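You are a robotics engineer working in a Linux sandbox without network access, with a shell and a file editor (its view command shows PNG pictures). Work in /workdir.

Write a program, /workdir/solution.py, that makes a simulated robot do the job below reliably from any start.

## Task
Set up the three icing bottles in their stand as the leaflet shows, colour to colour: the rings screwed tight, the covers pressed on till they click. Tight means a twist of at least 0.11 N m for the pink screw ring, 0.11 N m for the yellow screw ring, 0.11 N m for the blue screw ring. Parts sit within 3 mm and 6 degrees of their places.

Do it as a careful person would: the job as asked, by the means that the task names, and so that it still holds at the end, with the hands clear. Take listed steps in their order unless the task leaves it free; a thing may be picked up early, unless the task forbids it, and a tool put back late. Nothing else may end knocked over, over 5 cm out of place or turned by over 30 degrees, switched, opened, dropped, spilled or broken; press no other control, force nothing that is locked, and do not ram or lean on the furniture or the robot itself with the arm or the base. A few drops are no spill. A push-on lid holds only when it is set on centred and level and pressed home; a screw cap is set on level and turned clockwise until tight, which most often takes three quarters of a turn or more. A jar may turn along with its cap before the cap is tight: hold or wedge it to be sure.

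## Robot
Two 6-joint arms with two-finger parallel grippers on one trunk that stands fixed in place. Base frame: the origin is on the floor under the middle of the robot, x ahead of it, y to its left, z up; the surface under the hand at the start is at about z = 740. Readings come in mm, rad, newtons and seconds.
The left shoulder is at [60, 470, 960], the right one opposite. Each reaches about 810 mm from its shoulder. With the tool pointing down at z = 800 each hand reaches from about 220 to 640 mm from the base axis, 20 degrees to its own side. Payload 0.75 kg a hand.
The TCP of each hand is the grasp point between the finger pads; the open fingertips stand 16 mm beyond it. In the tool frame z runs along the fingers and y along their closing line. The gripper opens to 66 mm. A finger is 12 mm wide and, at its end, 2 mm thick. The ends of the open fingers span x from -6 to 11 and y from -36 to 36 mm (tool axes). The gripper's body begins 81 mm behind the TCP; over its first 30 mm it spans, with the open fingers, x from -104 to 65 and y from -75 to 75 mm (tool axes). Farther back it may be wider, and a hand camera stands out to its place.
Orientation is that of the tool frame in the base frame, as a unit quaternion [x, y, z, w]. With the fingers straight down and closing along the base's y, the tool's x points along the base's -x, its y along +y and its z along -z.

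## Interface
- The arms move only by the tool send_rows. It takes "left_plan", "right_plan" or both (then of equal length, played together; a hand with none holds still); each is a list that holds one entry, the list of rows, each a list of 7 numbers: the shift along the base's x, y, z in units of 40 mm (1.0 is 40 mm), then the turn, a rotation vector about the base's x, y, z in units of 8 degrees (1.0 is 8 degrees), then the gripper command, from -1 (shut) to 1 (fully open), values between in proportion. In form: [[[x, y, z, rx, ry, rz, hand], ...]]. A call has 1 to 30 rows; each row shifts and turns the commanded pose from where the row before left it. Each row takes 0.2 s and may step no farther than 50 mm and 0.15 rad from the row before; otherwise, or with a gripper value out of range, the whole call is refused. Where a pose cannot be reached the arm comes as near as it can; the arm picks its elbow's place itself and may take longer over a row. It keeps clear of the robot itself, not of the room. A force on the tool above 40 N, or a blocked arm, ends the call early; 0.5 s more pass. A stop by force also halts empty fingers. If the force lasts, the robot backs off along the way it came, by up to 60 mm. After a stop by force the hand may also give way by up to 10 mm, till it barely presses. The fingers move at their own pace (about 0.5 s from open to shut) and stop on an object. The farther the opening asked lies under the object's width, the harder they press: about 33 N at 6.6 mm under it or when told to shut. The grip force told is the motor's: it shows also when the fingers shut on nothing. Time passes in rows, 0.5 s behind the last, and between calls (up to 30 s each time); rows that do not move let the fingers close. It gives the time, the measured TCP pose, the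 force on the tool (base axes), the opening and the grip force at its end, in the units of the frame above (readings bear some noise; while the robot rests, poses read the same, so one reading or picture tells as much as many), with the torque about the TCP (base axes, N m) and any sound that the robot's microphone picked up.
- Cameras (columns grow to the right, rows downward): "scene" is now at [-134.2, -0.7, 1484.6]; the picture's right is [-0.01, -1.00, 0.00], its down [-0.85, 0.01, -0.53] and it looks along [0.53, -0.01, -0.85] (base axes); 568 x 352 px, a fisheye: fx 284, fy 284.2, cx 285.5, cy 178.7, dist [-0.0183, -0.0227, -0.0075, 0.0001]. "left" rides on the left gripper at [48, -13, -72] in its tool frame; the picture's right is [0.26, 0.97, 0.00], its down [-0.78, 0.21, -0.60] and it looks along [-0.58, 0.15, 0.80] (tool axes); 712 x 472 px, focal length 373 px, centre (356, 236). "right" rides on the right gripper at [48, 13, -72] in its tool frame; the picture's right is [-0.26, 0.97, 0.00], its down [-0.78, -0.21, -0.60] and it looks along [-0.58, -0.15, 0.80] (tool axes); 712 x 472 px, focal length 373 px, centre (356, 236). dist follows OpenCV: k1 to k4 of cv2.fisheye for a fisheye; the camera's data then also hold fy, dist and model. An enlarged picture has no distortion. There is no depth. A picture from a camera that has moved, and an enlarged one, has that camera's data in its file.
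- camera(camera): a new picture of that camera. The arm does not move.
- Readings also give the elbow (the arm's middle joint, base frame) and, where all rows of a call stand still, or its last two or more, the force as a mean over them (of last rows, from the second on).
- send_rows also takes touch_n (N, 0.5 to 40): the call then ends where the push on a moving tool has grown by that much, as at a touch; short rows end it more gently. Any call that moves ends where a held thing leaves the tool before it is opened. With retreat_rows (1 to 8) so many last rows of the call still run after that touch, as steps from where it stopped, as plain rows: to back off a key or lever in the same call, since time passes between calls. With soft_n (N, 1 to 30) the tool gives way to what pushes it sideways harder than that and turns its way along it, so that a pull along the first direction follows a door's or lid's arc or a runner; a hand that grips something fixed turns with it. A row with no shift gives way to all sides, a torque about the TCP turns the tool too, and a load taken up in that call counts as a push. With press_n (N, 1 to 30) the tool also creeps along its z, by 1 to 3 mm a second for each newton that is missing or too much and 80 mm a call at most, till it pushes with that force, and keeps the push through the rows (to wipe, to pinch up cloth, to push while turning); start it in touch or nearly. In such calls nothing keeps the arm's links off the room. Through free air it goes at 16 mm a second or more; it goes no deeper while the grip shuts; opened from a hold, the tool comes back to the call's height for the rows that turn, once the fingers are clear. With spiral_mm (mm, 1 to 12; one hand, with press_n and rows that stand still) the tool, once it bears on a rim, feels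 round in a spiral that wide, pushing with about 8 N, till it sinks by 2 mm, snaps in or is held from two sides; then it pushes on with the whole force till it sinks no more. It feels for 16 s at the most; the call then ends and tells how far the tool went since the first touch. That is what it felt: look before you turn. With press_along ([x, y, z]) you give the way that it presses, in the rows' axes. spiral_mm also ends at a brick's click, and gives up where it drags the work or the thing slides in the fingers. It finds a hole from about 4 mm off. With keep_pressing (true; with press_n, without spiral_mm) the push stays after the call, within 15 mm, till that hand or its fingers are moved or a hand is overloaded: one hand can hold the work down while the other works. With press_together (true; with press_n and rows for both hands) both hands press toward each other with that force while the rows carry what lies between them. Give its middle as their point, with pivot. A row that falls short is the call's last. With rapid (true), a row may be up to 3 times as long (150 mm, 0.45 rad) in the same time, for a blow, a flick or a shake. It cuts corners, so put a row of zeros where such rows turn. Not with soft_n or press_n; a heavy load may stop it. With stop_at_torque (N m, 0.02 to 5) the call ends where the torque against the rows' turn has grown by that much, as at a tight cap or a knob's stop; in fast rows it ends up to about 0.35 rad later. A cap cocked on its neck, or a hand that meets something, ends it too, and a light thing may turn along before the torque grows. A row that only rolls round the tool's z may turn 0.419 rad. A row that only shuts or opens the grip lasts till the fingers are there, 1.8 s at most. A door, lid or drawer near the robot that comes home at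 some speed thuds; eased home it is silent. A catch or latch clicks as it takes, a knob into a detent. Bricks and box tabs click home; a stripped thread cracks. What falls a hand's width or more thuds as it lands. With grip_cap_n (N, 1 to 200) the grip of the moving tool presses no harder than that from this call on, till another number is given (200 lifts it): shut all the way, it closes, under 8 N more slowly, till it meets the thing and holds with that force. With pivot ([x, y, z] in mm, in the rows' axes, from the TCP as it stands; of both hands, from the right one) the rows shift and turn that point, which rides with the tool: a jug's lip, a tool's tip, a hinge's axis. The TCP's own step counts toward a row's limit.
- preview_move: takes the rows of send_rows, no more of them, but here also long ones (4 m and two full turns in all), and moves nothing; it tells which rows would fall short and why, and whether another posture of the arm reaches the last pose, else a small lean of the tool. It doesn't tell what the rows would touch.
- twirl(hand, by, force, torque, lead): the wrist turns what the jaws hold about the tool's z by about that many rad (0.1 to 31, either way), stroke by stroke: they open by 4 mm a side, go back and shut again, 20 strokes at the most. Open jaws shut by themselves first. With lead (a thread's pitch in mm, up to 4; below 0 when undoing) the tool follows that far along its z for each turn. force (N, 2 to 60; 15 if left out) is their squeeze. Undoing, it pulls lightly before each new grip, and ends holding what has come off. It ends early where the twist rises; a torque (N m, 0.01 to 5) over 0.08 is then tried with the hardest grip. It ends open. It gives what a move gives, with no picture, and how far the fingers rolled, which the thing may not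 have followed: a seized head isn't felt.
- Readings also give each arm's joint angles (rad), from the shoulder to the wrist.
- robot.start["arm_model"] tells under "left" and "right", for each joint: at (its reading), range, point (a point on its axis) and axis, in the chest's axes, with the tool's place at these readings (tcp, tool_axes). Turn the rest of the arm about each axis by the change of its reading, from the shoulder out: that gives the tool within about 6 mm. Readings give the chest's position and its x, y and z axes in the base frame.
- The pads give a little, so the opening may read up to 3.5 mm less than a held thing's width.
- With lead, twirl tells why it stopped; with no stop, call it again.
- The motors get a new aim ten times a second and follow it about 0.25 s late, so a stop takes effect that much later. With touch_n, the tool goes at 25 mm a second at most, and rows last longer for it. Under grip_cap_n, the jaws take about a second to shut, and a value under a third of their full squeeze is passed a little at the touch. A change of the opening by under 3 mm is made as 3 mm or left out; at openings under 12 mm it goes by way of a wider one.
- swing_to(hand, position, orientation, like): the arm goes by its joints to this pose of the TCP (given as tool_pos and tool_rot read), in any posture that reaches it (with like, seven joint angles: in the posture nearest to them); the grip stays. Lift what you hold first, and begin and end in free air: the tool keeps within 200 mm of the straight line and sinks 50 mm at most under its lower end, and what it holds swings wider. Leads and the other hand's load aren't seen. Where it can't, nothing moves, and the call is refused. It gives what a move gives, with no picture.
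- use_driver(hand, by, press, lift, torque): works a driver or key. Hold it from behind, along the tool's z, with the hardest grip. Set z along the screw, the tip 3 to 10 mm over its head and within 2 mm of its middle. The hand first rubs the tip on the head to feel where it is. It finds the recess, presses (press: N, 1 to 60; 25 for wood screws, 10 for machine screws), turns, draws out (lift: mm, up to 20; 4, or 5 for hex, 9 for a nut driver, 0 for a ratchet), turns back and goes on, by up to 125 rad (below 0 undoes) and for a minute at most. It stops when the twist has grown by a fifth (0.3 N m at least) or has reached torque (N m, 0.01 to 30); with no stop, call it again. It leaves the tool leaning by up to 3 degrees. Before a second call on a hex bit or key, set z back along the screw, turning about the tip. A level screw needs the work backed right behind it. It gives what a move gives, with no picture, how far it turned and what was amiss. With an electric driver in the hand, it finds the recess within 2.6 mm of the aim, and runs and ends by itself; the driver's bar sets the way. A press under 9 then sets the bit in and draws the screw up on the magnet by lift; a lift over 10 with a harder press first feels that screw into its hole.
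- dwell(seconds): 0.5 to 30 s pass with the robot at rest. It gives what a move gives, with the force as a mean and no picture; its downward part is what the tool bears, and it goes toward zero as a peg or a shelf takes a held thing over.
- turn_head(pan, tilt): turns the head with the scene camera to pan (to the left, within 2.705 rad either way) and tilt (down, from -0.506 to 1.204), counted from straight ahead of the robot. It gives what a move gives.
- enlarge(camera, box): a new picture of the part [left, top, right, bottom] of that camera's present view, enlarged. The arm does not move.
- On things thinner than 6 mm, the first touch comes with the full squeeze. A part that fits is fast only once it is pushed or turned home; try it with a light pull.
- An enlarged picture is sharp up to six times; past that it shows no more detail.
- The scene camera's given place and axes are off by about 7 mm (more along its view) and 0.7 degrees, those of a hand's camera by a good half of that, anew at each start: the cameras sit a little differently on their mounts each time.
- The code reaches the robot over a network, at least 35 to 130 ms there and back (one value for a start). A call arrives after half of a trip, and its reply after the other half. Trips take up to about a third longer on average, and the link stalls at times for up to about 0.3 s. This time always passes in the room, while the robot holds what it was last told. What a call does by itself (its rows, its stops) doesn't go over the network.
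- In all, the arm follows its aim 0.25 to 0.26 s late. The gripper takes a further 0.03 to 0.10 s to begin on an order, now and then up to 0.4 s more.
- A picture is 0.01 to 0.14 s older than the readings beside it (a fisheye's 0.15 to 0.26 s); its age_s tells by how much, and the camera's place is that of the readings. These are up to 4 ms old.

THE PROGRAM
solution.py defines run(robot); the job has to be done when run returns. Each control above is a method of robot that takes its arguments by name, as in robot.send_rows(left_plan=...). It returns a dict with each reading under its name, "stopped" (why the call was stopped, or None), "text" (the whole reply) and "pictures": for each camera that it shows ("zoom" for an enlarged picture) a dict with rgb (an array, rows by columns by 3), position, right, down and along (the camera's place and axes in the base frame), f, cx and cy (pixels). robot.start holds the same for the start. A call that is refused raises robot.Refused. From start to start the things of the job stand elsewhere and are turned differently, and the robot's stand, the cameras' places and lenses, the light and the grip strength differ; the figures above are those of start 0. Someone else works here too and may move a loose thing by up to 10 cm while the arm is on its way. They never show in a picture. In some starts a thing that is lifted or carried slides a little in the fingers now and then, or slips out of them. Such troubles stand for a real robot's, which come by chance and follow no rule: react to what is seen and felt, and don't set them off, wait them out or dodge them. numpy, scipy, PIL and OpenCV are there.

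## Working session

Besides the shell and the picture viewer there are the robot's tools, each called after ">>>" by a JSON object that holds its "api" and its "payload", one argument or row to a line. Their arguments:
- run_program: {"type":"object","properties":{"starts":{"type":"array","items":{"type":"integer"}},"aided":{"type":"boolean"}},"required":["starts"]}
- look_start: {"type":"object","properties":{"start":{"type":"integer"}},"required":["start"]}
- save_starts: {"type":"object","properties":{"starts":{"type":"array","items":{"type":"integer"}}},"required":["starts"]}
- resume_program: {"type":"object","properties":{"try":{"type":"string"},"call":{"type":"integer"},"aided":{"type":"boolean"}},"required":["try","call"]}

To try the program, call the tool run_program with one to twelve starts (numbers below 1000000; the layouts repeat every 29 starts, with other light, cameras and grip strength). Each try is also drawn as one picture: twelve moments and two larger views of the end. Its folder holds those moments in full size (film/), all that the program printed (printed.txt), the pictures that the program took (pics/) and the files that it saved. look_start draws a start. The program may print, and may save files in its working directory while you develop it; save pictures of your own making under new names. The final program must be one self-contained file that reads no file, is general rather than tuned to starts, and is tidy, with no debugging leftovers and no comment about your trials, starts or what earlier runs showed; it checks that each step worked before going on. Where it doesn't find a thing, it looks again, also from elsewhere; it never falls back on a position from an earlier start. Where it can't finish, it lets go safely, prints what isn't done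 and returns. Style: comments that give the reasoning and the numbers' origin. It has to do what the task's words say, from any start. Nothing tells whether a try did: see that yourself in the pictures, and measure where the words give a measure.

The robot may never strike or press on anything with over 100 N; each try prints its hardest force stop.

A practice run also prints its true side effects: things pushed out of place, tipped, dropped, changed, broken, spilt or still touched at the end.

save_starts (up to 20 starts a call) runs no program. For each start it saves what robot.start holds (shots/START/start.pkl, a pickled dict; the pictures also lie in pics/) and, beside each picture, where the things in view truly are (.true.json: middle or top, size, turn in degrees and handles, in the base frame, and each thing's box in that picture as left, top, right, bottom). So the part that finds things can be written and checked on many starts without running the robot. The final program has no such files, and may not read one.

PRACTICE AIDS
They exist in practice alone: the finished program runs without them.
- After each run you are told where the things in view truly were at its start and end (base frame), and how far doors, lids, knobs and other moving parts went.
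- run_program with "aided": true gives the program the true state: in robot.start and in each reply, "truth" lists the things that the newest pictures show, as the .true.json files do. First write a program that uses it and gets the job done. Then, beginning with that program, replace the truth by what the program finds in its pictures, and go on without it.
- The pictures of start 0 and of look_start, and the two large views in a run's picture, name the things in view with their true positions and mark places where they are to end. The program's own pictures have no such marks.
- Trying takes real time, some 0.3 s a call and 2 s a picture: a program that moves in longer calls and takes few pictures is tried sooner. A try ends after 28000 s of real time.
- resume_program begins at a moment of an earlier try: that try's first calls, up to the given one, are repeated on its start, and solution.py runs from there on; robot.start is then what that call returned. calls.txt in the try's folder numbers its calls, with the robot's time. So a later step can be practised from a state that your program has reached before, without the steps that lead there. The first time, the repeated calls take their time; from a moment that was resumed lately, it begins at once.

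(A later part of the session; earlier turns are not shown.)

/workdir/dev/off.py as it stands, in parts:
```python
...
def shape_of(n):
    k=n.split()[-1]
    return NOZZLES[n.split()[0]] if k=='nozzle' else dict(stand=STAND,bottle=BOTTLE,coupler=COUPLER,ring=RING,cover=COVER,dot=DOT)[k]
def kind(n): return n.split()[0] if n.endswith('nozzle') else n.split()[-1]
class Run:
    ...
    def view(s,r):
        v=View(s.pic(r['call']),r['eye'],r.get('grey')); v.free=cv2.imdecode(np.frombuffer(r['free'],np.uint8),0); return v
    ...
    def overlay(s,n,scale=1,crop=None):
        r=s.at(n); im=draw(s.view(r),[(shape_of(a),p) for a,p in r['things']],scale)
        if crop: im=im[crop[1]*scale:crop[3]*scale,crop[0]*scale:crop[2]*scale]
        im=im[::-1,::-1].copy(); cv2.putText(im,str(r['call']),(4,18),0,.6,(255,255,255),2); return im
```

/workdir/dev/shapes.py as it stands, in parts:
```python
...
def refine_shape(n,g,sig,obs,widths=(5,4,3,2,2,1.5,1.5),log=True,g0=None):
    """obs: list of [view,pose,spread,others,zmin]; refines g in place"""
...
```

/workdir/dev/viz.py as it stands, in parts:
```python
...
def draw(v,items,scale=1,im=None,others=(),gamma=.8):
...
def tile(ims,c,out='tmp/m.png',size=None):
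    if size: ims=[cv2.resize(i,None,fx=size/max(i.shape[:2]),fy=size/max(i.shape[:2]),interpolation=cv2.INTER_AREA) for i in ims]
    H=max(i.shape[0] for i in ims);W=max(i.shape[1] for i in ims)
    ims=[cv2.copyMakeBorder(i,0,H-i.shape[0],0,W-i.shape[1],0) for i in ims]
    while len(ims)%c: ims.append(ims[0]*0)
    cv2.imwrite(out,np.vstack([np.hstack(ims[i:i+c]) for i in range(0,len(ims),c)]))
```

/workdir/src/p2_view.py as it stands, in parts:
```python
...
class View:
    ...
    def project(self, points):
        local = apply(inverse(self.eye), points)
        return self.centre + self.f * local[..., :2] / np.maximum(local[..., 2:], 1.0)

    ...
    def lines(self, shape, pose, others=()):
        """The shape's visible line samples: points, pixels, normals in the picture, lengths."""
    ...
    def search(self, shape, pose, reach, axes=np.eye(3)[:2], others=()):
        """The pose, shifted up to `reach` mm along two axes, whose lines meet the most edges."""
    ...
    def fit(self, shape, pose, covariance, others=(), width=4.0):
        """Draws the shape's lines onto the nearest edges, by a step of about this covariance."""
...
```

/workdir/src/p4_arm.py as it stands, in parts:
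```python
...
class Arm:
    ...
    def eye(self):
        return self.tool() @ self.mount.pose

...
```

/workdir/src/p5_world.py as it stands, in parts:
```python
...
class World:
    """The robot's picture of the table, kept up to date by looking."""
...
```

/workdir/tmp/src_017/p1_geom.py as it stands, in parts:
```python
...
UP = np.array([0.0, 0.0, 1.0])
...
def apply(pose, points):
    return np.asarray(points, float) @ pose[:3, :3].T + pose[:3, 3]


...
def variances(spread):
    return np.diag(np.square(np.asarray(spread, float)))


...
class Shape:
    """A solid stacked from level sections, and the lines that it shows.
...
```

```bash
cd /workdir; for s in 0 1 2 3 4 5; do echo == $s; grep -E "MISS|LOWER|SPIRAL|AFTER|NOW|relaxed" runs/018_start$s/log.txt | cut -c1-170; done
```

```text
== 0
[73 137s] MISS pink bottle [ 0.8   0.13 28.66] held [ 4.4   0.31 60.53] lean 0.5
[74 143s] LOWER pink bottle True [-0.51  0.79 -0.28]
[77 147s] NOW pink bottle [-80.28  -0.23  13.98] 0.1
[107 192s] MISS yellow bottle [-0.12 -0.37 27.56] held [13.9  -0.09 64.74] lean 0.6
[108 194s] LOWER yellow bottle False [ 0.49 -1.3  23.32]
[111 202s] LOWER2 yellow bottle True [-0.46  0.3   0.31]
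[114 206s] NOW yellow bottle [ 0.24 -0.04 14.2 ] 0.1
[136 244s] MISS blue bottle [-0.29  0.56 29.83] held [23.24 -0.21 58.53] lean 0.4
[137 247s] LOWER blue bottle False [ 0.78 -0.68 24.06]
[139 250s] LOWER2 blue bottle False [ 0.34 -0.73 23.93]
[140 256s] SPIRAL at [512.3   26.97 817.75] F [-2.0, 2.4, 1.8] M [-0.15, -0.02, -0.06] op 35.2 stopped in row 3 (left hand): it sank and bears again, or is held from two 
[140 256s] AFTER [ 0.64 -0.78  0.8 ]
[141 258s]  relaxed at [512.19  26.88 817.6 ] F [-2.5, 2.2, 5.3] M [0.15, 0.22, 0.02] op 35.2  
[145 262s] NOW blue bottle [80.14 -0.12 14.36] 0.1
[170 302s] MISS coupler [-0.43  0.52 11.87] held [ 3.8  -0.27 31.5 ] lean 0.4
[171 307s] LOWER coupler True [ 0.03 -0.12  0.35]
[174 310s] NOW coupler [ 0.04  0.12 72.17] 0.0
    h.line_up(thing,seat); truth(*tag); log('MISS',thing.name,h.miss(thing,seat),'held',thing.pose[:3,3],'lean',np.degrees(lean_of(thing.place())).round(1)); ckpt(w,'abov
== 1
[83 147s] MISS pink bottle [-0.19 -0.6  28.4 ] held [ 5.51  0.15 61.09] lean 0.2
[84 153s] LOWER pink bottle True [-0.36 -0.27 -0.28]
[87 157s] NOW pink bottle [-79.93  -0.14  14.04] 0.1
[123 208s] MISS yellow bottle [ 0.3   0.12 25.06] held [ 9.65  0.19 59.9 ] lean 0.5
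[124 210s] LOWER yellow bottle False [ 0.87  0.39 22.26]
[127 219s] LOWER2 yellow bottle True [ 0.67 -0.22  0.  ]
[130 222s] NOW yellow bottle [ 0.11  0.07 14.35] 0.1
[151 258s] MISS blue bottle [-0.57 -0.15 28.17] held [24.35 -0.09 57.51] lean 1.1
[152 260s] LOWER blue bottle False [-0.77  1.14 28.21]
[154 264s] LOWER2 blue bottle False [ 1.77 -2.34 24.29]
[155 270s] SPIRAL at [515.43  34.4  816.93] F [-4.7, 4.7, 3.3] M [-0.04, -0.1, -0.11] op 35.2 stopped in row 3 (left hand): it sank and bears again, or is held from two s
[155 270s] AFTER [ 0.76 -0.84  0.42]
[156 272s]  relaxed at [515.47  34.61 817.06] F [-0.5, 1.1, 2.8] M [0.11, 0.03, -0.04] op 35.2  
[160 276s] NOW blue bottle [80.28 -0.   14.21] 0.1
[186 315s] MISS coupler [-0.57  0.35 11.53] held [ 1.75 -0.24 28.79] lean 0.3
[187 319s] LOWER coupler True [-0.74  0.22  0.47]
[190 322s] NOW coupler [-0.23  0.08 71.86] 0.0
[219 366s] MISS coupler [-0.38  0.07 13.92] held [ 5.25  0.26 30.29] lean 0.3
[220 371s] LOWER coupler True [ 0.15 -0.89  0.15]
[223 374s] NOW coupler [ 0.01 -0.27 72.49] 0.0
    h.line_up(thing,seat); truth(*tag); log('MISS',thing.name,h.miss(thing,seat),'held',thing.pose[:3,3],'lean',np.degrees(lean_of(thing.place())).round(1)); ckpt(w,'abov
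== 2
[89 155s] MISS pink bottle [-2.18  0.66 26.63] held [11.34 -0.36 59.81] lean 0.4
[90 158s] LOWER pink bottle False [-0.13 -0.13 22.18]
[93 167s] LOWER2 pink bottle True [ 0.37 -0.51 -0.03]
[96 171s] NOW pink bottle [-79.86   0.01  14.11] 0.2
[120 206s] MISS yellow bottle [-0.87 -0.05 29.65] held [13.94 -0.04 60.45] lean 0.1
[121 209s] LOWER yellow bottle False [ 0.41 -0.08 22.28]
[123 212s] LOWER2 yellow bottle False [ 0.46 -0.22 22.19]
[124 219s] SPIRAL at [515.87 110.2  816.18] F [4.9, -3.7, 5.6] M [0.16, 0.35, -0.04] op 35.3 stopped in row 3 (left hand): it sank and bears again, or is held from two si
[124 219s] AFTER [ 0.62 -0.3  -0.1 ]
[125 221s]  relaxed at [515.9  110.09 816.22] F [3.6, -3.6, 1.7] M [0.08, 0.17, 0.03] op 35.3  
[129 225s] NOW yellow bottle [ 0.19 -0.   14.42] 0.1
[164 279s] MISS blue bottle [ 0.37  0.51 27.9 ] held [23.54 -0.35 58.36] lean 0.6
[165 282s] LOWER blue bottle False [ 0.04  1.03 22.94]
[167 283s] LOWER2 blue bottle False [-1.64  1.63 23.58]
[168 289s] SPIRAL at [505.98  30.28 817.44] F [-2.8, 3.3, -1.0] M [-0.19, -0.08, -0.03] op 35.3 stopped in row 3 (left hand): it sank and bears again, or is held from two
[168 289s] AFTER [ 0.27 -0.34  0.55]
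[169 291s]  relaxed at [506.02  30.04 817.36] F [-2.7, 1.3, 5.1] M [0.25, 0.34, 0.11] op 35.3  
[173 295s] NOW blue bottle [79.88 -0.3  14.34] 0.1
[198 335s] MISS coupler [ 0.36 -0.79 12.44] held [ 3.5  -0.03 30.52] lean 0.2
[199 338s] LOWER coupler True [-0.98 -0.46  0.02]
[202 342s] NOW coupler [-0.28 -0.15 71.68] 0.0
    h.line_up(thing,seat); truth(*tag); log('MISS',thing.name,h.miss(thing,seat),'held',thing.pose[:3,3],'lean',np.degrees(lean_of(thing.place())).round(1)); ckpt(w,'abov
== 3
[71 133s] MISS pink bottle [-0.21  0.62 29.64] held [ 2.87 -0.03 62.44] lean 1.1
[72 136s] LOWER pink bottle False [ 0.25  1.36 22.75]
[74 139s] LOWER2 pink bottle False [-0.08  0.18 21.99]
[75 159s] SPIRAL at [478.33 179.32 815.98] F [-2.7, 2.4, 9.9] M [0.23, 0.28, -0.06] op 35.2  ['the left tool went since the first touch: [-7.2, 3.8, -0.4]']
[75 159s] AFTER [-6.05  3.81 -0.44]
[76 161s]  relaxed at [477.66 179.46 816.13] F [2.4, -0.5, 2.3] M [-0.03, -0.13, -0.05] op 35.2  
[80 165s] NOW pink bottle [-80.   0.  14.] 0.0
[104 206s] MISS yellow bottle [-0.17  0.01 27.62] held [ 8.25  0.27 60.58] lean 0.6
[105 208s] LOWER yellow bottle False [ 0.32 -0.09 25.88]
[107 210s] LOWER2 yellow bottle False [-3.16  2.67 26.71]
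[108 228s] SPIRAL at [516.42  98.94 840.38] F [5.2, -5.0, 13.6] M [-0.02, 0.16, -0.09] op 35.2  ['the left tool went since the first touch: [1.9, -1.6, -0.6]']
[108 228s] AFTER [ 3.77 -3.52 25.18]
[109 230s]  relaxed at [512.95 102.95 840.58] F [-1.2, 1.0, 0.9] M [-0.16, -0.14, -0.02] op 35.2  
[113 234s] NOW yellow bottle [ 0.  0. 14.] 0.0
[133 269s] MISS blue bottle [-0.1  -0.28 29.91] held [22.92  0.49 57.02] lean 0.6
[134 272s] LOWER blue bottle False [-0.07 -2.08 24.35]
[136 275s] LOWER2 blue bottle False [-1.33 -1.32 26.5 ]
[137 283s] SPIRAL at [541.2   35.43 815.38] F [4.0, -1.9, 7.3] M [0.22, 0.2, -0.02] op 35.2 stopped in row 3 (left hand): it sank and bears again, or is held from two sid
[137 283s] AFTER [ 0.27 -0.34 -0.11]
[138 285s]  relaxed at [541.24  35.72 815.49] F [5.6, -3.7, 1.5] M [0.13, 0.09, -0.03] op 35.2  
[142 289s] NOW blue bottle [80.07 -0.16 13.97] 0.2
[175 340s] MISS coupler [ 0.58  0.15 12.96] held [ 2.53 -0.48 30.94] lean 0.3
[176 345s] LOWER coupler True [ 1.18  0.13 -0.77]
[179 348s] NOW coupler [ 0.09 -0.16 71.8 ] 0.0
[202 385s] MISS coupler [ 0.26 -0.15 13.7 ] held [ 4.16  0.16 31.12] lean 0.4
[205 393s] LOWER coupler True [-0.65 -0.44 -9.37]
[208 396s] NOW coupler [ 0.  0. 72.] 0.0
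[251 462s] MISS coupler [ 0.52  0.62 13.5 ] held [12.8  -0.19 28.97] lean 0.4
[252 468s] LOWER coupler False [ 1.81  0.6  10.04]
[254 472s] LOWER2 coupler False [ 3.64 -0.64  9.83]
[255 490s] SPIRAL at [544.98  33.31 866.6 ] F [3.8, -0.9, 9.2] M [-0.11, -0.19, -0.04] op 14.1  ['the left tool went since the first touch: [-0.4, -0.1, -0.2]']
[255 490s] AFTER [ 7.64 -4.44  9.62]
[256 492s]  relaxed at [539.04  33.97 866.78] F [-0.1, 0.4, 5.2] M [-0.14, -0.16, 0.03] op 14.1  
[260 496s] NOW coupler [ 0.  0. 72.] 0.0
== 4
[73 138s] MISS pink bottle [ 0.52  0.33 27.69] held [ 9.15  0.14 61.03] lean 0.2
[74 144s] LOWER pink bottle True [-0.07  0.65  0.29]
[77 148s] NOW pink bottle [-80.05   0.17  14.15] 0.2
[98 182s] MISS yellow bottle [ 0.05  0.57 28.84] held [13.15  0.24 60.69] lean 3.0
[99 186s] LOWER yellow bottle False [ 0.63  0.86 23.53]
[101 188s] LOWER2 yellow bottle False [ 0.82  0.34 23.19]
[102 196s] SPIRAL at [546.18 133.64 817.77] F [3.3, -1.7, 4.9] M [0.16, -0.14, 0.02] op 35.3 stopped in row 3 (left hand): it sank and bears again, or is held from two si
[102 196s] AFTER [-0.8   0.51  1.74]
[103 198s]  relaxed at [546.16 133.6  817.71] F [4.9, -3.3, 2.9] M [0.08, -0.13, 0.02] op 35.3  
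[107 203s] NOW yellow bottle [-0.03 -0.22 14.19] 0.2
    h.line_up(thing,seat); truth(*tag); log('MISS',thing.name,h.miss(thing,seat),'held',thing.pose[:3,3],'lean',np.degrees(lean_of(thing.place())).round(1)); ckpt(w,'abov
== 5
[83 147s] MISS pink bottle [ 0.09  0.33 29.04] held [ 7.38 -0.07 62.  ] lean 0.3
[84 150s] LOWER pink bottle False [ 0.94 -0.77 22.69]
[86 152s] LOWER2 pink bottle False [ 0.99 -0.89 22.49]
[87 158s] SPIRAL at [498.37 198.91 816.33] F [1.9, -1.0, 7.5] M [0.3, 0.27, 0.06] op 35.1 stopped in row 3 (left hand): it sank and bears again, or is held from two sides
[87 158s] AFTER [ 1.12 -0.66 -0.19]
[88 161s]  relaxed at [498.25 198.96 816.48] F [4.0, -1.3, 1.9] M [0.13, 0.15, 0.03] op 35.1  
[92 165s] NOW pink bottle [-79.83  -0.08  14.27] 0.0
[117 202s] MISS yellow bottle [-0.42  0.33 28.42] held [14.3   0.13 63.33] lean 0.4
[118 204s] LOWER yellow bottle False [ 0.18 -0.22 22.21]
[121 213s] LOWER2 yellow bottle True [-0.14 -0.06  0.37]
[124 217s] NOW yellow bottle [ 0.24 -0.19 14.38] 0.1
[148 257s] MISS blue bottle [ 0.17  0.73 29.7 ] held [22.96 -0.32 57.93] lean 1.0
[149 260s] LOWER blue bottle False [-0.49  0.7  21.28]
[151 261s] LOWER2 blue bottle False [-0.23  1.32 21.19]
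[152 277s] SPIRAL at [491.83  43.87 816.81] F [-8.5, 10.7, 9.4] M [0.0, -0.13, 0.16] op 35.1  ['the left tool went since the first touch: [-10.2, 1.9, -0.3]']
[152 277s] AFTER [-9.83  2.2   0.09]
[153 279s]  relaxed at [491.76  44.01 817.09] F [-3.7, 4.9, 2.7] M [-0.13, -0.22, 0.21] op 35.1  
[157 284s] NOW blue bottle [80.  0. 14.] 0.0
    h.line_up(thing,seat); truth(*tag); log('MISS',thing.name,h.miss(thing,seat),'held',thing.pose[:3,3],'lean',np.degrees(lean_of(thing.place())).round(1)); ckpt(w,'abov
```

```bash
cd /workdir && for s in 0 1 2; do grep -E "sight coupler HELD" runs/018_start$s/log.txt | cut -c1-150|tail -7; done; cat > tmp/a.py <<'E'
exec(open('dev/off.py').read())
ims=[]
for s in (0,1,2):
    r=Run(f'018_start{s}')
    for v in r.views[-2:]: ims.append(r.overlay(v['call'],2,(230,150,480,400)))
tile(ims,3,size=400)
E
python3 tmp/a.py
```

```text
[160 287s]    sight coupler HELD sup 0.68 len 116 chi 1.0 miss [ 0.26 -0.37  0.19] [-1.11 -0.33 -0.18] -> [ 3.83 -0.25 31.58]
[162 292s]    sight coupler HELD sup 0.64 len 114 chi 0.1 miss [-0.01  0.03  0.21] [-0.19 -0.21 -0.15] -> [ 3.8  -0.24 31.51]
[170 302s]    sight coupler HELD sup 0.64 len 114 chi 0.1 miss [-0.08 -0.06  0.11] [-0.29  0.02 -0.02] -> [ 3.8  -0.27 31.5 ]
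[189 334s]    sight coupler HELD sup 0.69 len 123 chi 0.1 miss [-0.28 -0.1   0.21] [-0.28  0.06 -0.17] -> [ 5.86 -0.14 30.38]
[191 339s]    sight coupler HELD NONE
[191 339s]    sight coupler HELD NONE
[207 350s]    sight coupler HELD sup 0.64 len 119 chi 0.4 miss [-0.15  0.2   0.43] [ 0.42 -0.54  0.14] -> [ 5.18  0.26 30.4 ]
[212 357s]    sight coupler HELD sup 0.76 len 119 chi 0.1 miss [-0.15  0.11  0.23] [ 0.25 -0.12 -0.05] -> [ 5.23  0.27 30.34]
[219 366s]    sight coupler HELD sup 0.64 len 116 chi 0.0 miss [-0.12  0.05  0.2 ] [ 0.02 -0.08  0.03] -> [ 5.25  0.26 30.29]
[238 397s]    sight coupler HELD sup 0.63 len 140 chi 1.4 miss [ 0.46 -0.98  0.03] [0.03 0.07 0.33] -> [10.58 -0.22 29.45]
[240 402s]    sight coupler HELD sup 0.60 len 141 chi 0.3 miss [ 0.39 -0.15 -0.36] [ 0.07 -0.28  0.13] -> [10.54 -0.17 29.58]
[249 414s]    sight coupler HELD NONE
[249 414s]    sight coupler HELD NONE
[189 321s]    sight coupler HELD sup 0.78 len 116 chi 0.3 miss [-0.21 -0.1  -0.31] [-0.31  0.58  0.04] -> [ 3.56 -0.1  30.64]
[191 325s]    sight coupler HELD sup 0.72 len 115 chi 0.3 miss [0.1  0.09 0.18] [ 0.28 -0.37  0.12] -> [ 3.51 -0.04 30.57]
[198 335s]    sight coupler HELD sup 0.69 len 115 chi 0.0 miss [-0.04  0.03  0.19] [-0.12 -0.13 -0.08] -> [ 3.5  -0.03 30.52]
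[217 364s]    sight coupler HELD sup 0.67 len 115 chi 0.5 miss [ 0.42 -0.17 -0.14] [-0.89 -0.67 -0.12] -> [ 5.62 -0.05 29.77]
[219 369s]    sight coupler HELD NONE
[219 369s]    sight coupler HELD NONE
```

View /workdir/tmp/m.png

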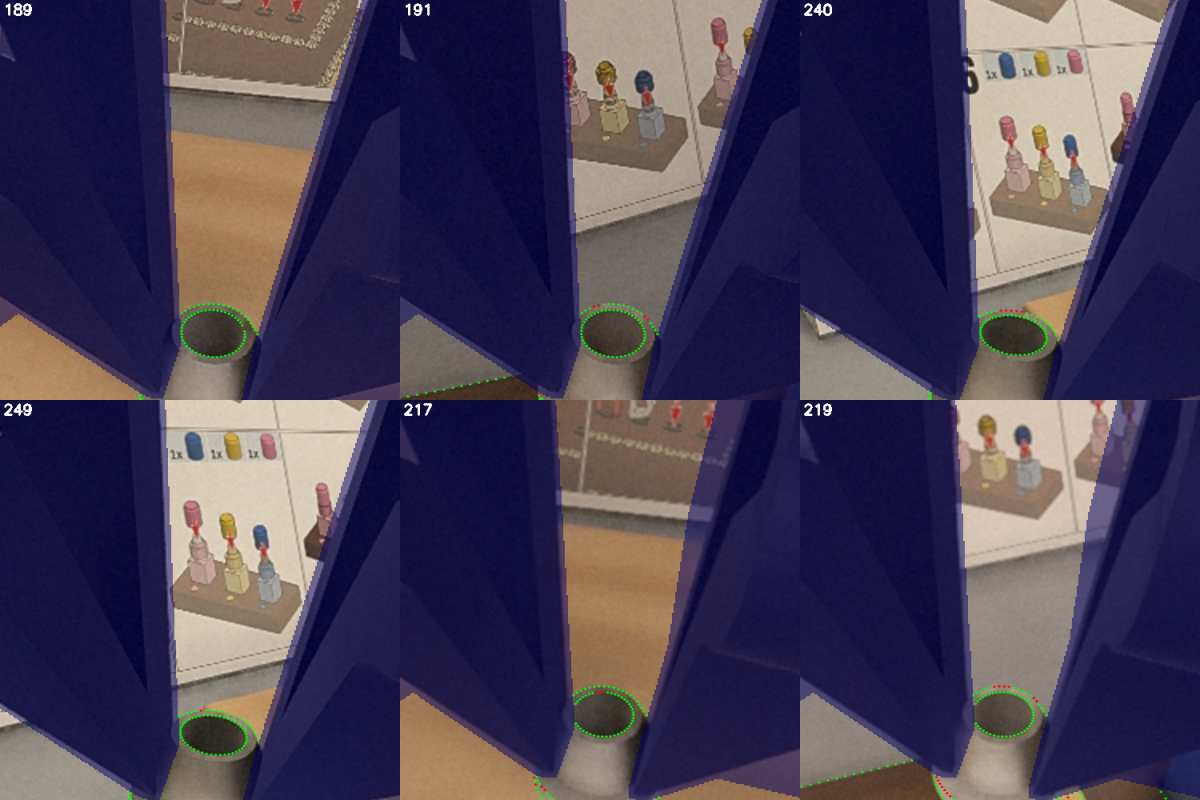

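```bash
cd /workdir && cat > tmp/a.py <<'E'
exec(open('dev/off.py').read())
ims=[]
for s in (0,1,2):
    r=Run(f'018_start{s}')
    for v in r.views[-2:]: ims.append(r.overlay(v['call'],3,(290,70,430,210)))
tile(ims,3,size=400)
E
python3 tmp/a.py
```

```text
(no output)
```

View /workdir/tmp/m.png

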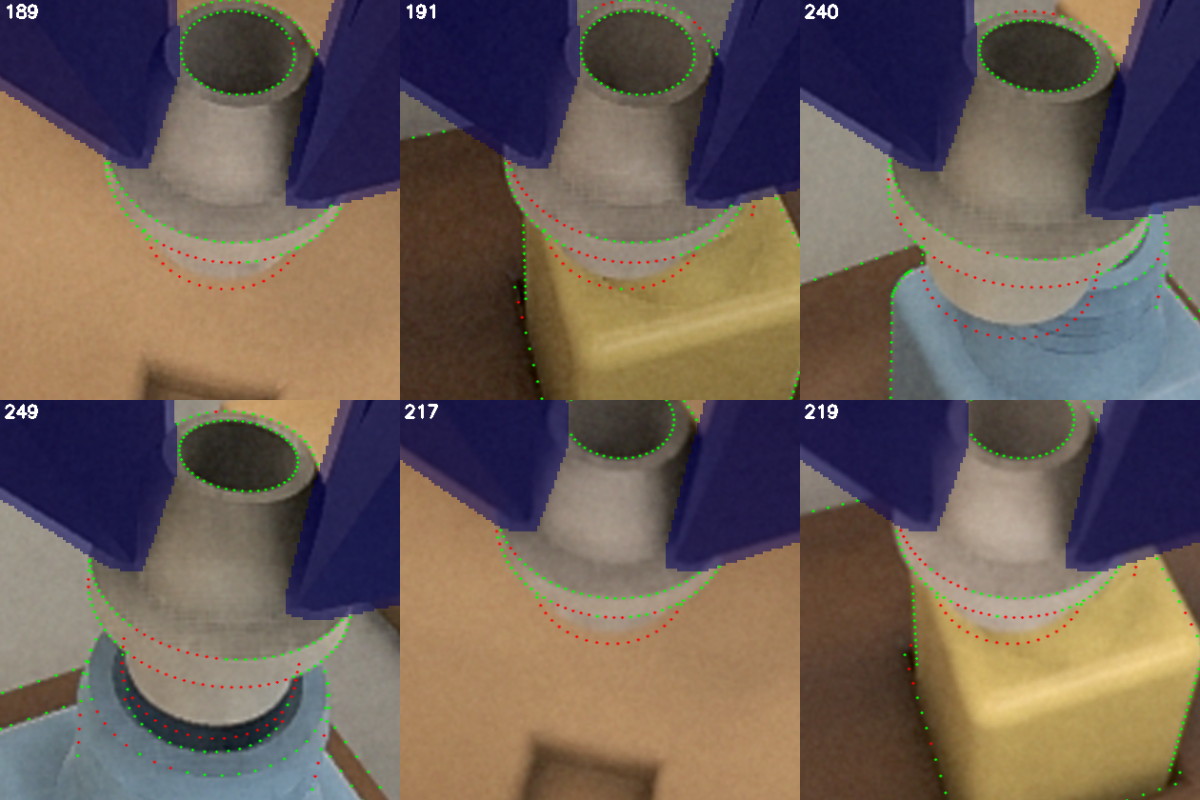

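```bash
cd /workdir && cat dev/shapes.py tmp/c1.py
```

```text
from scipy.optimize import least_squares
def mk_shape(n,g):
    if n=='stand':
        w=g['pocket']; c=g['c']; a,b=g['hx']-c,g['hy']-c; xs=(-g['pitch'],0,g['pitch'])
        return Shape([(0,.1,a,b),(.3*c,.7*c,a,b),(c,c,a,b),(40-c,c,a,b),(40-.3*c,.7*c,a,b),(40,.1,a,b)],marks=[(x,-g['dot'],40+g['dz'],g['dr']) for x in xs]+[(x,g['py'],40-g['pz'],.1,w,w) for x in xs],spacing=3)
    if n=='bottle':
        c=g['c']; a=g['a']-c; t=g['top']
        return Shape([(0,.1,a,a),(.3*c,.7*c,a,a),(c,c,a,a),(t-c,c,a,a),(t-.3*c,.7*c,a,a),(t,.1,a,a),(t+.01,g['rs']),(g['zn'],g['rn']),(80.5,g['rn']),(82,g['rt'])],creases=[9],marks=[(0,0,g['zb'],g['bore'])],spacing=2)
    if n=='coupler':
        return Shape([(0,g['rs']),(g['z1'],g['rs']),(g['z1']+.01,g['rf']),(g['z2'],g['rf']),(g['z2']+.01,g['ru']),(g['z3'],g['ru']),(24,g['rt'])],creases=[3],marks=[(0,0,24,g['bore'])],spacing=1)
    if n in('silver','gold','black'):
        return Shape([(0,g['rf']),(g['z1'],g['rf']),(g['z1']+.01,g['r']),(g['z2'],g['r2']),(28,g['r3']),(34,g['rt'])],creases=[2,5] if n=='silver' else [],spacing=1)
    if n=='ring':
        return Shape([(0,g['r0']),(3,g['r']),(g['z1'],g['r']),(g['z2'],g['r2']),(g['z2']+.01,g['rc']),(g['z3'],g['rc']),(g['h'],g['rt'])],marks=[(0,0,g['h'],g['bore'])])
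    if n=='cover':
        return Shape([(0,g['r']),(g['z1'],g['r1']),(g['h'],g['rt'])],creases=[2])
def mk_shapes(P): return {n:mk_shape(n,g) for n,g in P.items()}
P0=dict(stand=dict(pocket=19.3,dot=39,dr=8,pitch=80,c=3,hx=125,hy=55,dz=.3,py=0,pz=1),bottle=dict(c=2.5,a=18,top=62,rs=15,zn=70,rn=12.3,rt=11.5,bore=8.5,zb=81),
 coupler=dict(rs=8,z1=10,rf=11.5,z2=13,ru=7.8,z3=21,rt=6.3,bore=5),silver=dict(rf=11,z1=1,r=9.2,z2=13,r2=9.2,r3=4,rt=2),gold=dict(rf=11,z1=1,r=9.2,z2=13,r2=9.2,r3=5.7,rt=4),black=dict(rf=11,z1=1,r=9.2,z2=13,r2=9.2,r3=7,rt=5.3),
 ring=dict(r0=16,r=16.4,z1=17.5,z2=19,r2=15,rc=12,z3=24,h=25.5,rt=11,bore=9.8),cover=dict(r=15,r1=15,z1=32,h=36,rt=13.3))
def refine_shape(n,g,sig,obs,widths=(5,4,3,2,2,1.5,1.5),log=True,g0=None):
    """obs: list of [view,pose,spread,others,zmin]; refines g in place"""
    keys=[k for k in sig]; g0=dict(g0 or g)
    for w in widths:
        S=mk_shape(n,g); D=[]
        for k in keys:
            for e in(1e-3,-1e-3):
                S2=mk_shape(n,{**g,k:g[k]+e})
                if len(S2.points)==len(S.points): break
            D.append((S2.points-S.points)/e if len(S2.points)==len(S.points) else S.points*0)
        D=np.array(D); from scipy.spatial import cKDTree; tree=cKDTree(S.points); rec=[]
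        for o in obs:
            v,pose,sp,others,zmin=o[:5]; ww=w*(o[5] if len(o)>5 else 1)
            pts,px,nr,l=v.lines(S,pose,others); k=pts[:,2]>zmin; pts,px,nr,l=pts[k],px[k],nr[k],l[k]
            if len(pts)<10: continue
            idx=tree.query(apply(inverse(pose),pts))[1]
            miss,cl=v.nearest_edges(px,nr,ww); rows=v.pixel_shift(pts,nr,pose[:3,3])
            Jt=np.einsum('kij,ij->ik',D[:,idx]@pose[:3,:3].T,rows[:,:3]); rec.append([o,rows,Jt,miss,cl*l,ww,np.zeros(6)])
        dt=np.zeros(len(keys))
        for it in range(4):
            H=np.diag([1/sig[k]**2 for k in keys]); b=H@np.array([g0[k]-g[k] for k in keys]); keep=[]
            for o,rows,Jt,miss,wt,ww,st in rec:
                W=wt/(1+((miss-rows@st-Jt@dt)/(.6*ww))**2)**2
                A=np.linalg.inv(rows.T@(rows*W[:,None])+np.diag(1/np.square(o[2]))); Bm=rows.T@(Jt*W[:,None]); a=rows.T@(W*miss)
                H+=Jt.T@(Jt*W[:,None])-Bm.T@A@Bm; b+=Jt.T@(W*miss)-Bm.T@A@a; keep.append((A,Bm,a))
            dt=np.linalg.solve(H,b)
            for r,(A,Bm,a) in zip(rec,keep): r[6]=A@(a-Bm@dt)
        for r in rec: r[0][1]=stepped(r[0][1],r[6])
        for k,d in zip(keys,dt): g[k]+=d
    if log: print(n,len(rec),' '.join(f'{k}={g[k]:.2f}±{s:.2f}' for k,s in zip(keys,np.sqrt(np.diag(np.linalg.inv(H))))))
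SIG=dict(stand=dict(pocket=1,dot=2,dr=1,pitch=2,c=1,hy=.02,py=2),bottle=dict(c=1,top=3,rs=1,zn=2,rn=1,rt=1,bore=1,zb=.5),coupler=dict(rs=1,z1=1,z2=1,ru=1,z3=1,rt=1,bore=1),
 silver=dict(z1=.3,r=.5,z2=2,r2=.5,r3=1,rt=1),gold=dict(z1=.3,r=.5,z2=2,r2=.5,r3=1,rt=1),black=dict(z1=.3,r=.5,z2=2,r2=.5,r3=1,rt=1),ring=dict(r0=.3,r=.05,z1=1,z2=1,r2=1,rc=1,z3=1,rt=1,bore=1,h=.2),cover=dict(r1=.3,z1=2,rt=1))
exec(open('dev/off.py').read())
P=dict(stand=dict(pocket=19.3,dot=39,dr=8,pitch=80,c=3,hx=125,hy=55,dz=.3,py=0,pz=1),bottle=dict(c=3,a=18,top=64,rs=14,zn=69,rn=11.9,rt=11.3,bore=8.5,zb=81),
 coupler=dict(rs=8,z1=10,rf=11.5,z2=13,ru=7.8,z3=21,rt=6.25,bore=4.85),silver=dict(rf=11,z1=.8,r=9.2,z2=11,r2=9.1,r3=3.8,rt=1.9),gold=dict(rf=11,z1=.8,r=9.2,z2=12,r2=9.1,r3=5.8,rt=3.9),black=dict(rf=11,z1=.8,r=9.2,z2=12.4,r2=9.1,r3=7.1,rt=5.4),
 ring=dict(r0=16.2,r=16.4,z1=16.8,z2=18.9,r2=15.4,rc=11.8,z3=24.4,h=25.2,rt=11.1,bore=9.8),cover=dict(r=15,r1=15,z1=32,h=36,rt=13.3))
O={k:[] for k in P}
for d in sys.argv[1:]:
    R=Run(d)
    for r in R.views:
        v=R.view(r); T=[(shape_of(n),p) for n,p in r['things']]
        for i,(n,p) in enumerate(r['things']):
            oth=T[:i]+T[i+1:]
            if n=='coupler': oth=[o for o in oth if o[0] is not COUPLER]+([(World.HOLE,p)] if p[2,3]<750 else [])
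            if np.linalg.norm(p[:3,3]-v.eye[:3,3])>330 or len(v.lines(T[i][0],p,oth)[0])<40: continue
            f=v.fit(T[i][0],v.search(T[i][0],p,3,others=oth),variances([2,2,2,.005,.005,.01]),oth,3)
            if f.support>.55: O[kind(n)].append([v,f.pose,[5,5,5,.003,.003,.01],oth,0,1,p,n])
SIG['stand'].update(hx=.5,hy=.02,pz=1,dz=.3); SIG['cover'].update(h=.5); SIG['bottle'].update(a=.3); SIG['ring'].update(r=.02)
for k in P:
    refine_shape(k,P[k],SIG[k],O[k],widths=(3,2,2,1.5,1.2,1.2))
    for n in sorted({o[7] for o in O[k]}):
        e=[(np.linalg.norm(o[1][:3,3]-o[0].eye[:3,3])/np.linalg.norm(o[6][:3,3]-o[0].eye[:3,3])-1)*100 for o in O[k] if o[7]==n]
        print('      ',n,len(e),'depth%% %.2f ± %.2f'%(np.mean(e),np.std(e)))
R=Run(sys.argv[1]); tile([R.overlay(n) for n in(34,36,38,49)],2)
```

```bash
cd /workdir && cat > tmp/c2.py <<'E'
exec(open('dev/off.py').read())
# refine a round shape's levels on close views.  usage: kind runs...
def gather(k,dirs,far=170,least=.45):
    O=[]
    for d in dirs:
        R=Run(d)
        for r in R.views:
            T=[(shape_of(n),p) for n,p in r['things']]; v=None
            for i,(n,p) in enumerate(r['things']):
                if kind(n)!=k or np.linalg.norm(p[:3,3]-r['eye'][:3,3])>far: continue
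                v=v or R.view(r); oth=T[:i]+T[i+1:]
                if n=='coupler': oth=oth+([(World.HOLE,p)] if p[2,3]<750 else [])
                if len(v.lines(T[i][0],p,oth)[0])<40: continue
                f=v.fit(T[i][0],v.search(T[i][0],p,2,others=oth),variances([1,1,1,.01,.01,.01]),oth,3)
                if f.support>least: O.append([v,f.pose,[3,3,3,.01,.01,.01],oth,0,1,p,n,n in r['held']])
    return O
def depth(O):
    for h in(0,1):
        e=[(np.linalg.norm(o[1][:3,3]-o[0].eye[:3,3])-np.linalg.norm(o[6][:3,3]-o[0].eye[:3,3])) for o in O if o[8]==h]
        if e: print('   held',h,len(e),'depth mm %.2f ± %.2f'%(np.mean(e),np.std(e)))
E
cat > tmp/a.py <<'E'
exec(open('tmp/c2.py').read())
def mk_shape(n,g): return Shape([(0,g['r0']),(g['z1'],g['r1']),(g['z1']+.01,g['rf']),(g['z2'],g['rf']),(g['z2']+.01,g['ru']),(g['z3'],g['r3']),(24,g['rt'])],creases=[3],marks=[(0,0,g['zb'],g['bore'])],spacing=1)
g=dict(r0=6.6,r1=7.8,z1=10,rf=11.5,z2=13,ru=7.8,z3=21,r3=7.2,rt=6.25,bore=4.85,zb=24)
O=gather('coupler',[f'018_start{s}' for s in (0,1,2,3,5)])
refine_shape('coupler',g,dict(r0=1,r1=1,z1=.5,rf=.1,z2=.5,ru=1,z3=1,r3=1,rt=1,bore=1,zb=.2),O,widths=(5,3,2,2,1.5,1.2,1.2)); depth(O)
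S=mk_shape('',g); ims=[]
for o in O[::len(O)//12][:12]:
    c=o[0].project(apply(o[1],UP*12)).astype(int); im=draw(o[0],[(S,o[1])],3,others=o[3]); im=cv2.copyMakeBorder(im,300,300,300,300,0)
    ims.append(im[c[1]*3+300-190:c[1]*3+300+190,c[0]*3+300-190:c[0]*3+300+190][::-1,::-1].copy())
tile(ims,4,size=300)
E
python3 tmp/a.py
```

```text
coupler 95 r0=7.52±0.06 r1=11.75±0.04 z1=9.63±0.06 rf=11.79±0.03 z2=12.79±0.05 ru=7.99±0.04 z3=17.46±0.26 r3=7.97±0.04 rt=6.39±0.03 bore=4.97±0.01 zb=24.06±0.04
   held 0 42 depth mm 2.06 ± 0.52
   held 1 53 depth mm 2.24 ± 0.43
```

View /workdir/tmp/m.png

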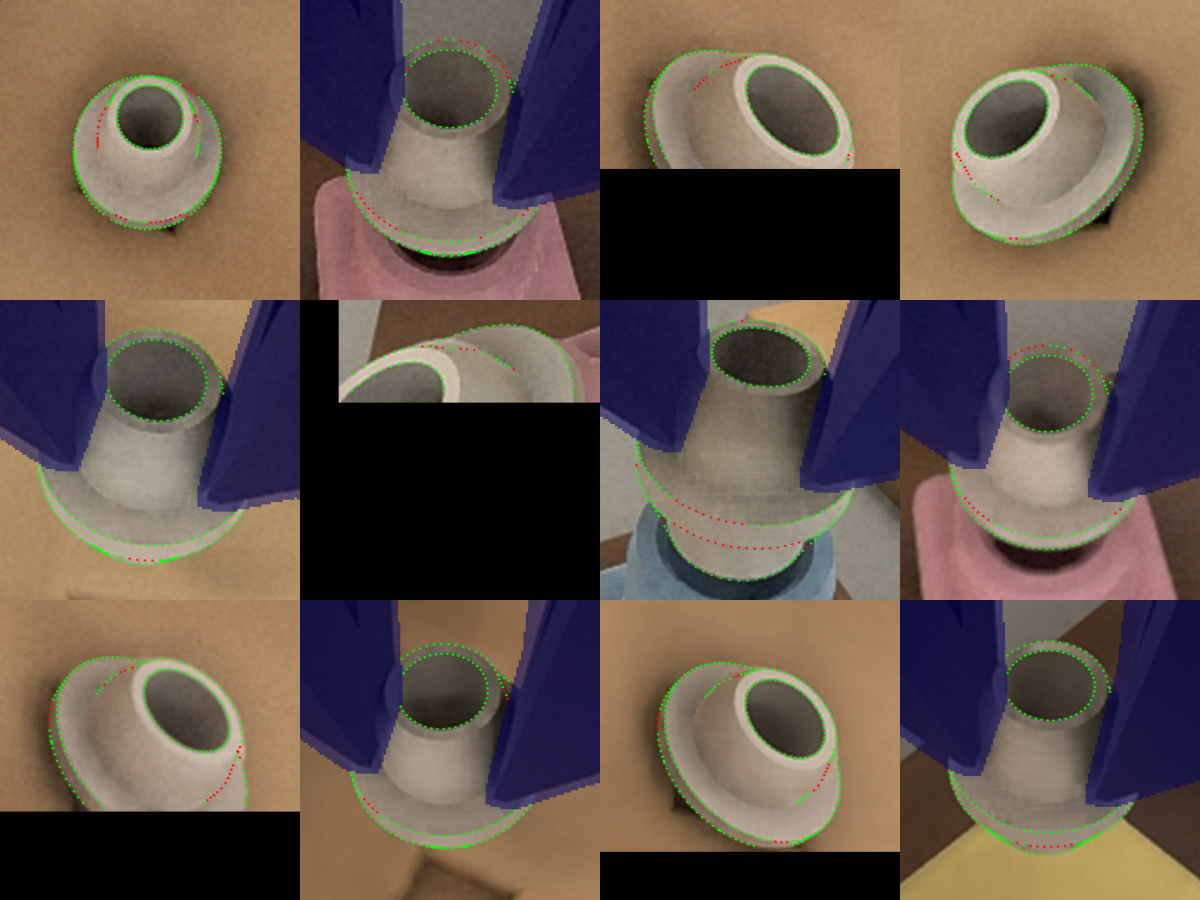

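```bash
cd /workdir && cat > tmp/a.py <<'E'
exec(open('tmp/c2.py').read())
def mk_shape(n,g): return Shape([(0,g['r0']),(g['z1'],7.7),(g['z1']+.01,11.5),(g['z2'],11.5),(g['z2']+.01,g['ru']),(24,g['rt'])],creases=[3],marks=[(0,0,24,g['bore'])],spacing=1)
g=dict(r0=7,z1=10,z2=13,ru=8,rt=6.25,bore=4.85)
O=gather('coupler',[f'018_start{s}' for s in (0,1,2,3,5)])
refine_shape('coupler',g,dict(r0=1,z1=.5,z2=.5,ru=1,rt=1,bore=1),O,widths=(3,2,2,1.5,1.2,1.2)); depth(O)
S=mk_shape('',g); ims=[]
for o in O[::len(O)//12][:12]:
    c=o[0].project(apply(o[1],UP*12)).astype(int); im=draw(o[0],[(S,o[1])],3,others=o[3]); im=cv2.copyMakeBorder(im,300,300,300,300,0)
    ims.append(im[c[1]*3+300-190:c[1]*3+300+190,c[0]*3+300-190:c[0]*3+300+190][::-1,::-1].copy())
tile([ims[i] for i in (0,3,4,6,8,11)],3,size=300)
print(np.percentile([o[0].fit(S,o[1],variances([.3,.3,.3,.003,.003,.003]),o[3],2).support for o in O if o[8]],[0,10,50,90]))
E
python3 tmp/a.py
```

```text
coupler 95 r0=7.18±0.03 z1=9.90±0.03 z2=12.99±0.02 ru=7.39±0.05 rt=6.18±0.01 bore=4.84±0.01
   held 0 42 depth mm -0.89 ± 0.54
   held 1 53 depth mm -0.32 ± 0.59
[0.63 0.71 0.82 0.89]
```

View /workdir/tmp/m.png

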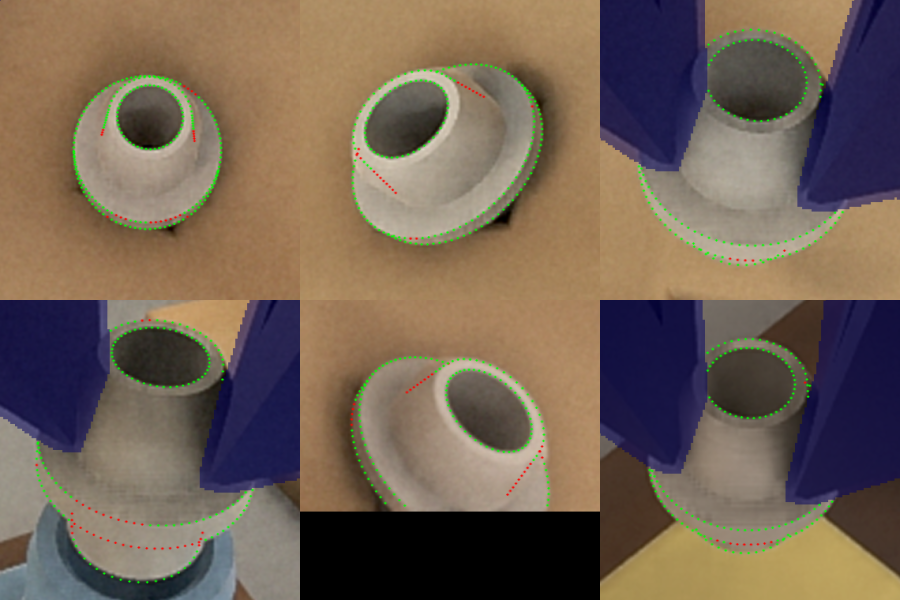

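```bash
cd /workdir && cat > tmp/a.py <<'E'
exec(open('tmp/c2.py').read())
g=dict(c=4,a=18,top=64.3,rs=14,zn=69,rn=11.7,rt=11.3,bore=8.1,zb=81)
O=gather('bottle',[f'018_start{s}' for s in (0,1,3)],far=140,least=.6)
refine_shape('bottle',g,dict(c=1,top=1,rs=1,zn=1,rn=.5,rt=.5,bore=.5,zb=.5),O,widths=(3,2,1.5,1.2,1.2)); depth(O)
S=mk_shape('bottle',g); ims=[]
for o in O[::len(O)//12][:12]:
    c=o[0].project(apply(o[1],UP*60)).astype(int); im=draw(o[0],[(S,o[1])],2,others=o[3]); im=cv2.copyMakeBorder(im,400,400,400,400,0)
    ims.append(im[c[1]*2+400-220:c[1]*2+400+220,c[0]*2+400-220:c[0]*2+400+220][::-1,::-1].copy())
tile(ims[:8],4,size=300)
E
python3 tmp/a.py; grep -E "^\[(10[4-9]|11[0-3]) " runs/018_start3/log.txt | cut -c1-170
```

```text
bottle 37 c=4.35±0.05 top=64.28±0.04 rs=13.26±0.06 zn=68.34±0.16 rn=11.73±0.01 rt=11.17±0.01 bore=7.87±0.01 zb=81.00±0.01
   held 0 7 depth mm -0.51 ± 0.12
   held 1 30 depth mm -0.31 ± 0.29
[104 206s]    sight yellow bottle HELD sup 0.91 len 329 chi 0.1 miss [-0.06 -0.    0.02] [-0.05  0.05 -0.2 ] -> [ 8.26  0.27 60.58]
[104 206s]    sight pink cover  sup 0.97 len 196 chi 1.1 miss [ 0.02 -0.12 -1.46] [ 0.07 -0.2  -2.1 ] -> [ 615.21 -180.28  753.99]
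[104 206s]    sight yellow cover  sup 0.94 len 175 chi 0.5 miss [ 0.65 -1.21 -0.78] [ 0.19 -0.25  6.48] -> [ 614.72 -250.46  753.85]
[104 206s]    sight blue cover  sup 0.94 len 207 chi 0.9 miss [ 0.85 -1.93 -1.25] [  0.19   0.05 -10.05] -> [ 615.94 -110.17  753.83]
[104 206s]    sight stand  NONE
[104 206s]    sight stand  NONE
[104 206s] look left [512.95 101.35 842.82] off [-0.47  0.07 -0.23  2.88  1.1   0.27] play [ 0.06 -0.55 -0.62  0.33 -1.29 -0.93] mount [ 1.   -1.16 -1.95] [-0.19 -0.28  0
[104 206s]    TRUTH bottle stand [515.0, 115.0, 760.0] yaw -66.0 tilt 0 [740.0, 780.0] 
[104 206s]    TRUTH yellow icing bottle [518.0, 108.0, 823.0] yaw -156.0 tilt 0 [782.0, 864.0] 
[104 206s] MISS yellow bottle [-0.17  0.01 27.62] held [ 8.25  0.27 60.58] lean 0.6
[104 206s] CHECKPOINT 104 above yellow bottle
[105 208s]  feel 35.6 4 True moved [ 0.4  0.  -1.7] F [4.2, -3.4, 2.5] 
[105 208s] LOWER yellow bottle False [ 0.32 -0.09 25.88]
[106 208s]    sight yellow bottle HELD sup 0.93 len 329 chi 0.0 miss [-0.03  0.    0.03] [-0.03  0.03 -0.09] -> [ 8.26  0.26 60.57]
[106 208s]    sight pink cover  sup 0.97 len 194 chi 0.3 miss [ 0.96 -1.62 -0.71] [-0.01 -0.27  2.24] -> [ 615.25 -180.32  754.01]
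[106 208s]    sight yellow cover  sup 0.94 len 171 chi 0.4 miss [ 0.79 -0.98 -0.47] [ 0.17 -0.27 -2.15] -> [ 614.78 -250.49  753.84]
[106 208s]    sight blue cover  sup 0.97 len 207 chi 0.4 miss [ 0.98 -1.91 -1.01] [ 0.13 -0.13 -5.25] -> [ 615.97 -110.21  753.83]
[106 208s]    sight stand  NONE
[106 208s]    sight stand  NONE
[106 208s] look left [513.27 101.35 841.11] off [-0.47  0.07 -0.23  2.88  1.1   0.27] play [ 0.11 -0.55 -0.58  0.38 -1.08 -1.2 ] mount [ 1.01 -1.16 -1.95] [-0.19 -0.28  0
[106 208s]    TRUTH bottle stand [515.0, 115.0, 760.0] yaw -66.0 tilt 0 [740.0, 780.0] 
[106 208s]    TRUTH yellow icing bottle [518.0, 108.0, 821.0] yaw -156.0 tilt 0 [780.0, 862.0] 
[107 210s]  feel 33.9 8 True moved [-2.6  2.2  0.8] F [-5.8, 4.3, -0.8] 
[107 210s] LOWER2 yellow bottle False [-3.16  2.67 26.71]
[108 228s] SPIRAL at [516.42  98.94 840.38] F [5.2, -5.0, 13.6] M [-0.02, 0.16, -0.09] op 35.2  ['the left tool went since the first touch: [1.9, -1.6, -0.6]']
[108 228s] AFTER [ 3.77 -3.52 25.18]
[109 230s]  relaxed at [512.95 102.95 840.58] F [-1.2, 1.0, 0.9] M [-0.16, -0.14, -0.02] op 35.2  
[110 230s]    sight yellow bottle HELD sup 0.91 len 324 chi 13.6 miss [ 0.29 -1.33  0.16] [-1.48 -0.33 -0.07] -> [ 7.34  0.17 60.45]
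[110 230s]    sight pink cover  sup 0.97 len 196 chi 0.3 miss [ 0.33 -1.42 -1.03] [ 0.08 -0.23  0.68] -> [ 615.24 -180.34  754.02]
[110 230s]    sight yellow cover  sup 0.93 len 173 chi 0.1 miss [ 0.52 -1.14 -0.48] [ 0.21 -0.3   5.32] -> [ 614.81 -250.5   753.84]
[110 230s]    sight blue cover  sup 0.98 len 207 chi 0.4 miss [ 1.13 -2.45 -1.27] [ 0.15 -0.04  1.82] -> [ 615.97 -110.21  753.83]
[110 230s]    sight stand  NONE
[110 230s]    sight stand  NONE
[110 230s] look left [513.1  102.93 840.76] off [-0.48  0.06 -0.22  2.89  1.1   0.26] play [ 0.   -0.54 -0.57  0.28 -1.06 -0.75] mount [ 1.01 -1.16 -1.95] [-0.19 -0.28  0
[110 230s]    TRUTH bottle stand [515.0, 115.0, 760.0] yaw -66.0 tilt 0 [740.0, 780.0] 
[110 230s]    TRUTH yellow icing bottle [518.0, 109.0, 821.0] yaw -156.0 tilt 1 [779.0, 862.0] 
[111 232s]  grip 50.0 -> 50.2 0.0 F [-6.4, 5.1, -0.6] at [512.45 104.48 840.84]  
[112 234s]  move l 4 at [516.8 102.3 871.8] err [ 4.4 -2.2  5.4] dq [ -2   9 -34   0  13   0] F [-0.9, 0.3, -2.8] op 50.2 
[113 234s]    sight pink cover  sup 0.98 len 198 chi 0.1 miss [ 0.6  -1.39 -0.78] [-0.02 -0.33 -0.75] -> [ 615.26 -180.36  754.02]
[113 234s]    sight yellow cover  sup 0.96 len 178 chi 0.2 miss [ 0.61 -1.12 -0.74] [ 0.22 -0.28  2.74] -> [ 614.85 -250.53  753.83]
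[113 234s]    sight blue cover  sup 0.99 len 209 chi 0.4 miss [ 1.02 -2.16 -1.22] [ 0.08 -0.07  4.8 ] -> [ 615.99 -110.25  753.83]
[113 234s]    sight pink ring  sup 0.98 len 144 chi 1.1 miss [0.54 0.13 0.18] [ 0.14 -0.04  1.59] -> [ 541.07 -109.82  754.07]
[113 234s]    sight yellow ring  sup 0.99 len 88 chi 0.0 miss [ 0.06 -0.01  0.01] [ 0.02 -0.04  2.92] -> [ 540.48 -180.07  754.13]
[113 234s]    sight yellow bottle  NONE
[113 234s]    sight stand  sup 0.85 len 557 chi 28.3 miss [-3.3   6.48  0.29] [0.22 0.01 0.39] -> [510.2  108.22 740.08]
[113 234s]    sight yellow bottle  NONE
[113 234s] look left [516.77 102.14 871.54] off [-0.49  0.03 -0.15  2.91  1.05  0.24] play [ 0.23  0.03 -0.32  0.47 -1.69 -0.91] mount [ 1.02 -1.19 -1.94] [-0.2  -0.29  0
[113 234s]    TRUTH bottle stand [515.0, 115.0, 760.0] yaw -66.0 tilt 0 [740.0, 780.0] 
[113 234s]    TRUTH yellow icing bottle [506.0, 133.0, 798.0] yaw -156.0 tilt 84 [776.0, 821.0] 
[113 234s] NOW yellow bottle [ 0.  0. 14.] 0.0
[113 234s] CHECKPOINT 113 placed yellow bottle
```

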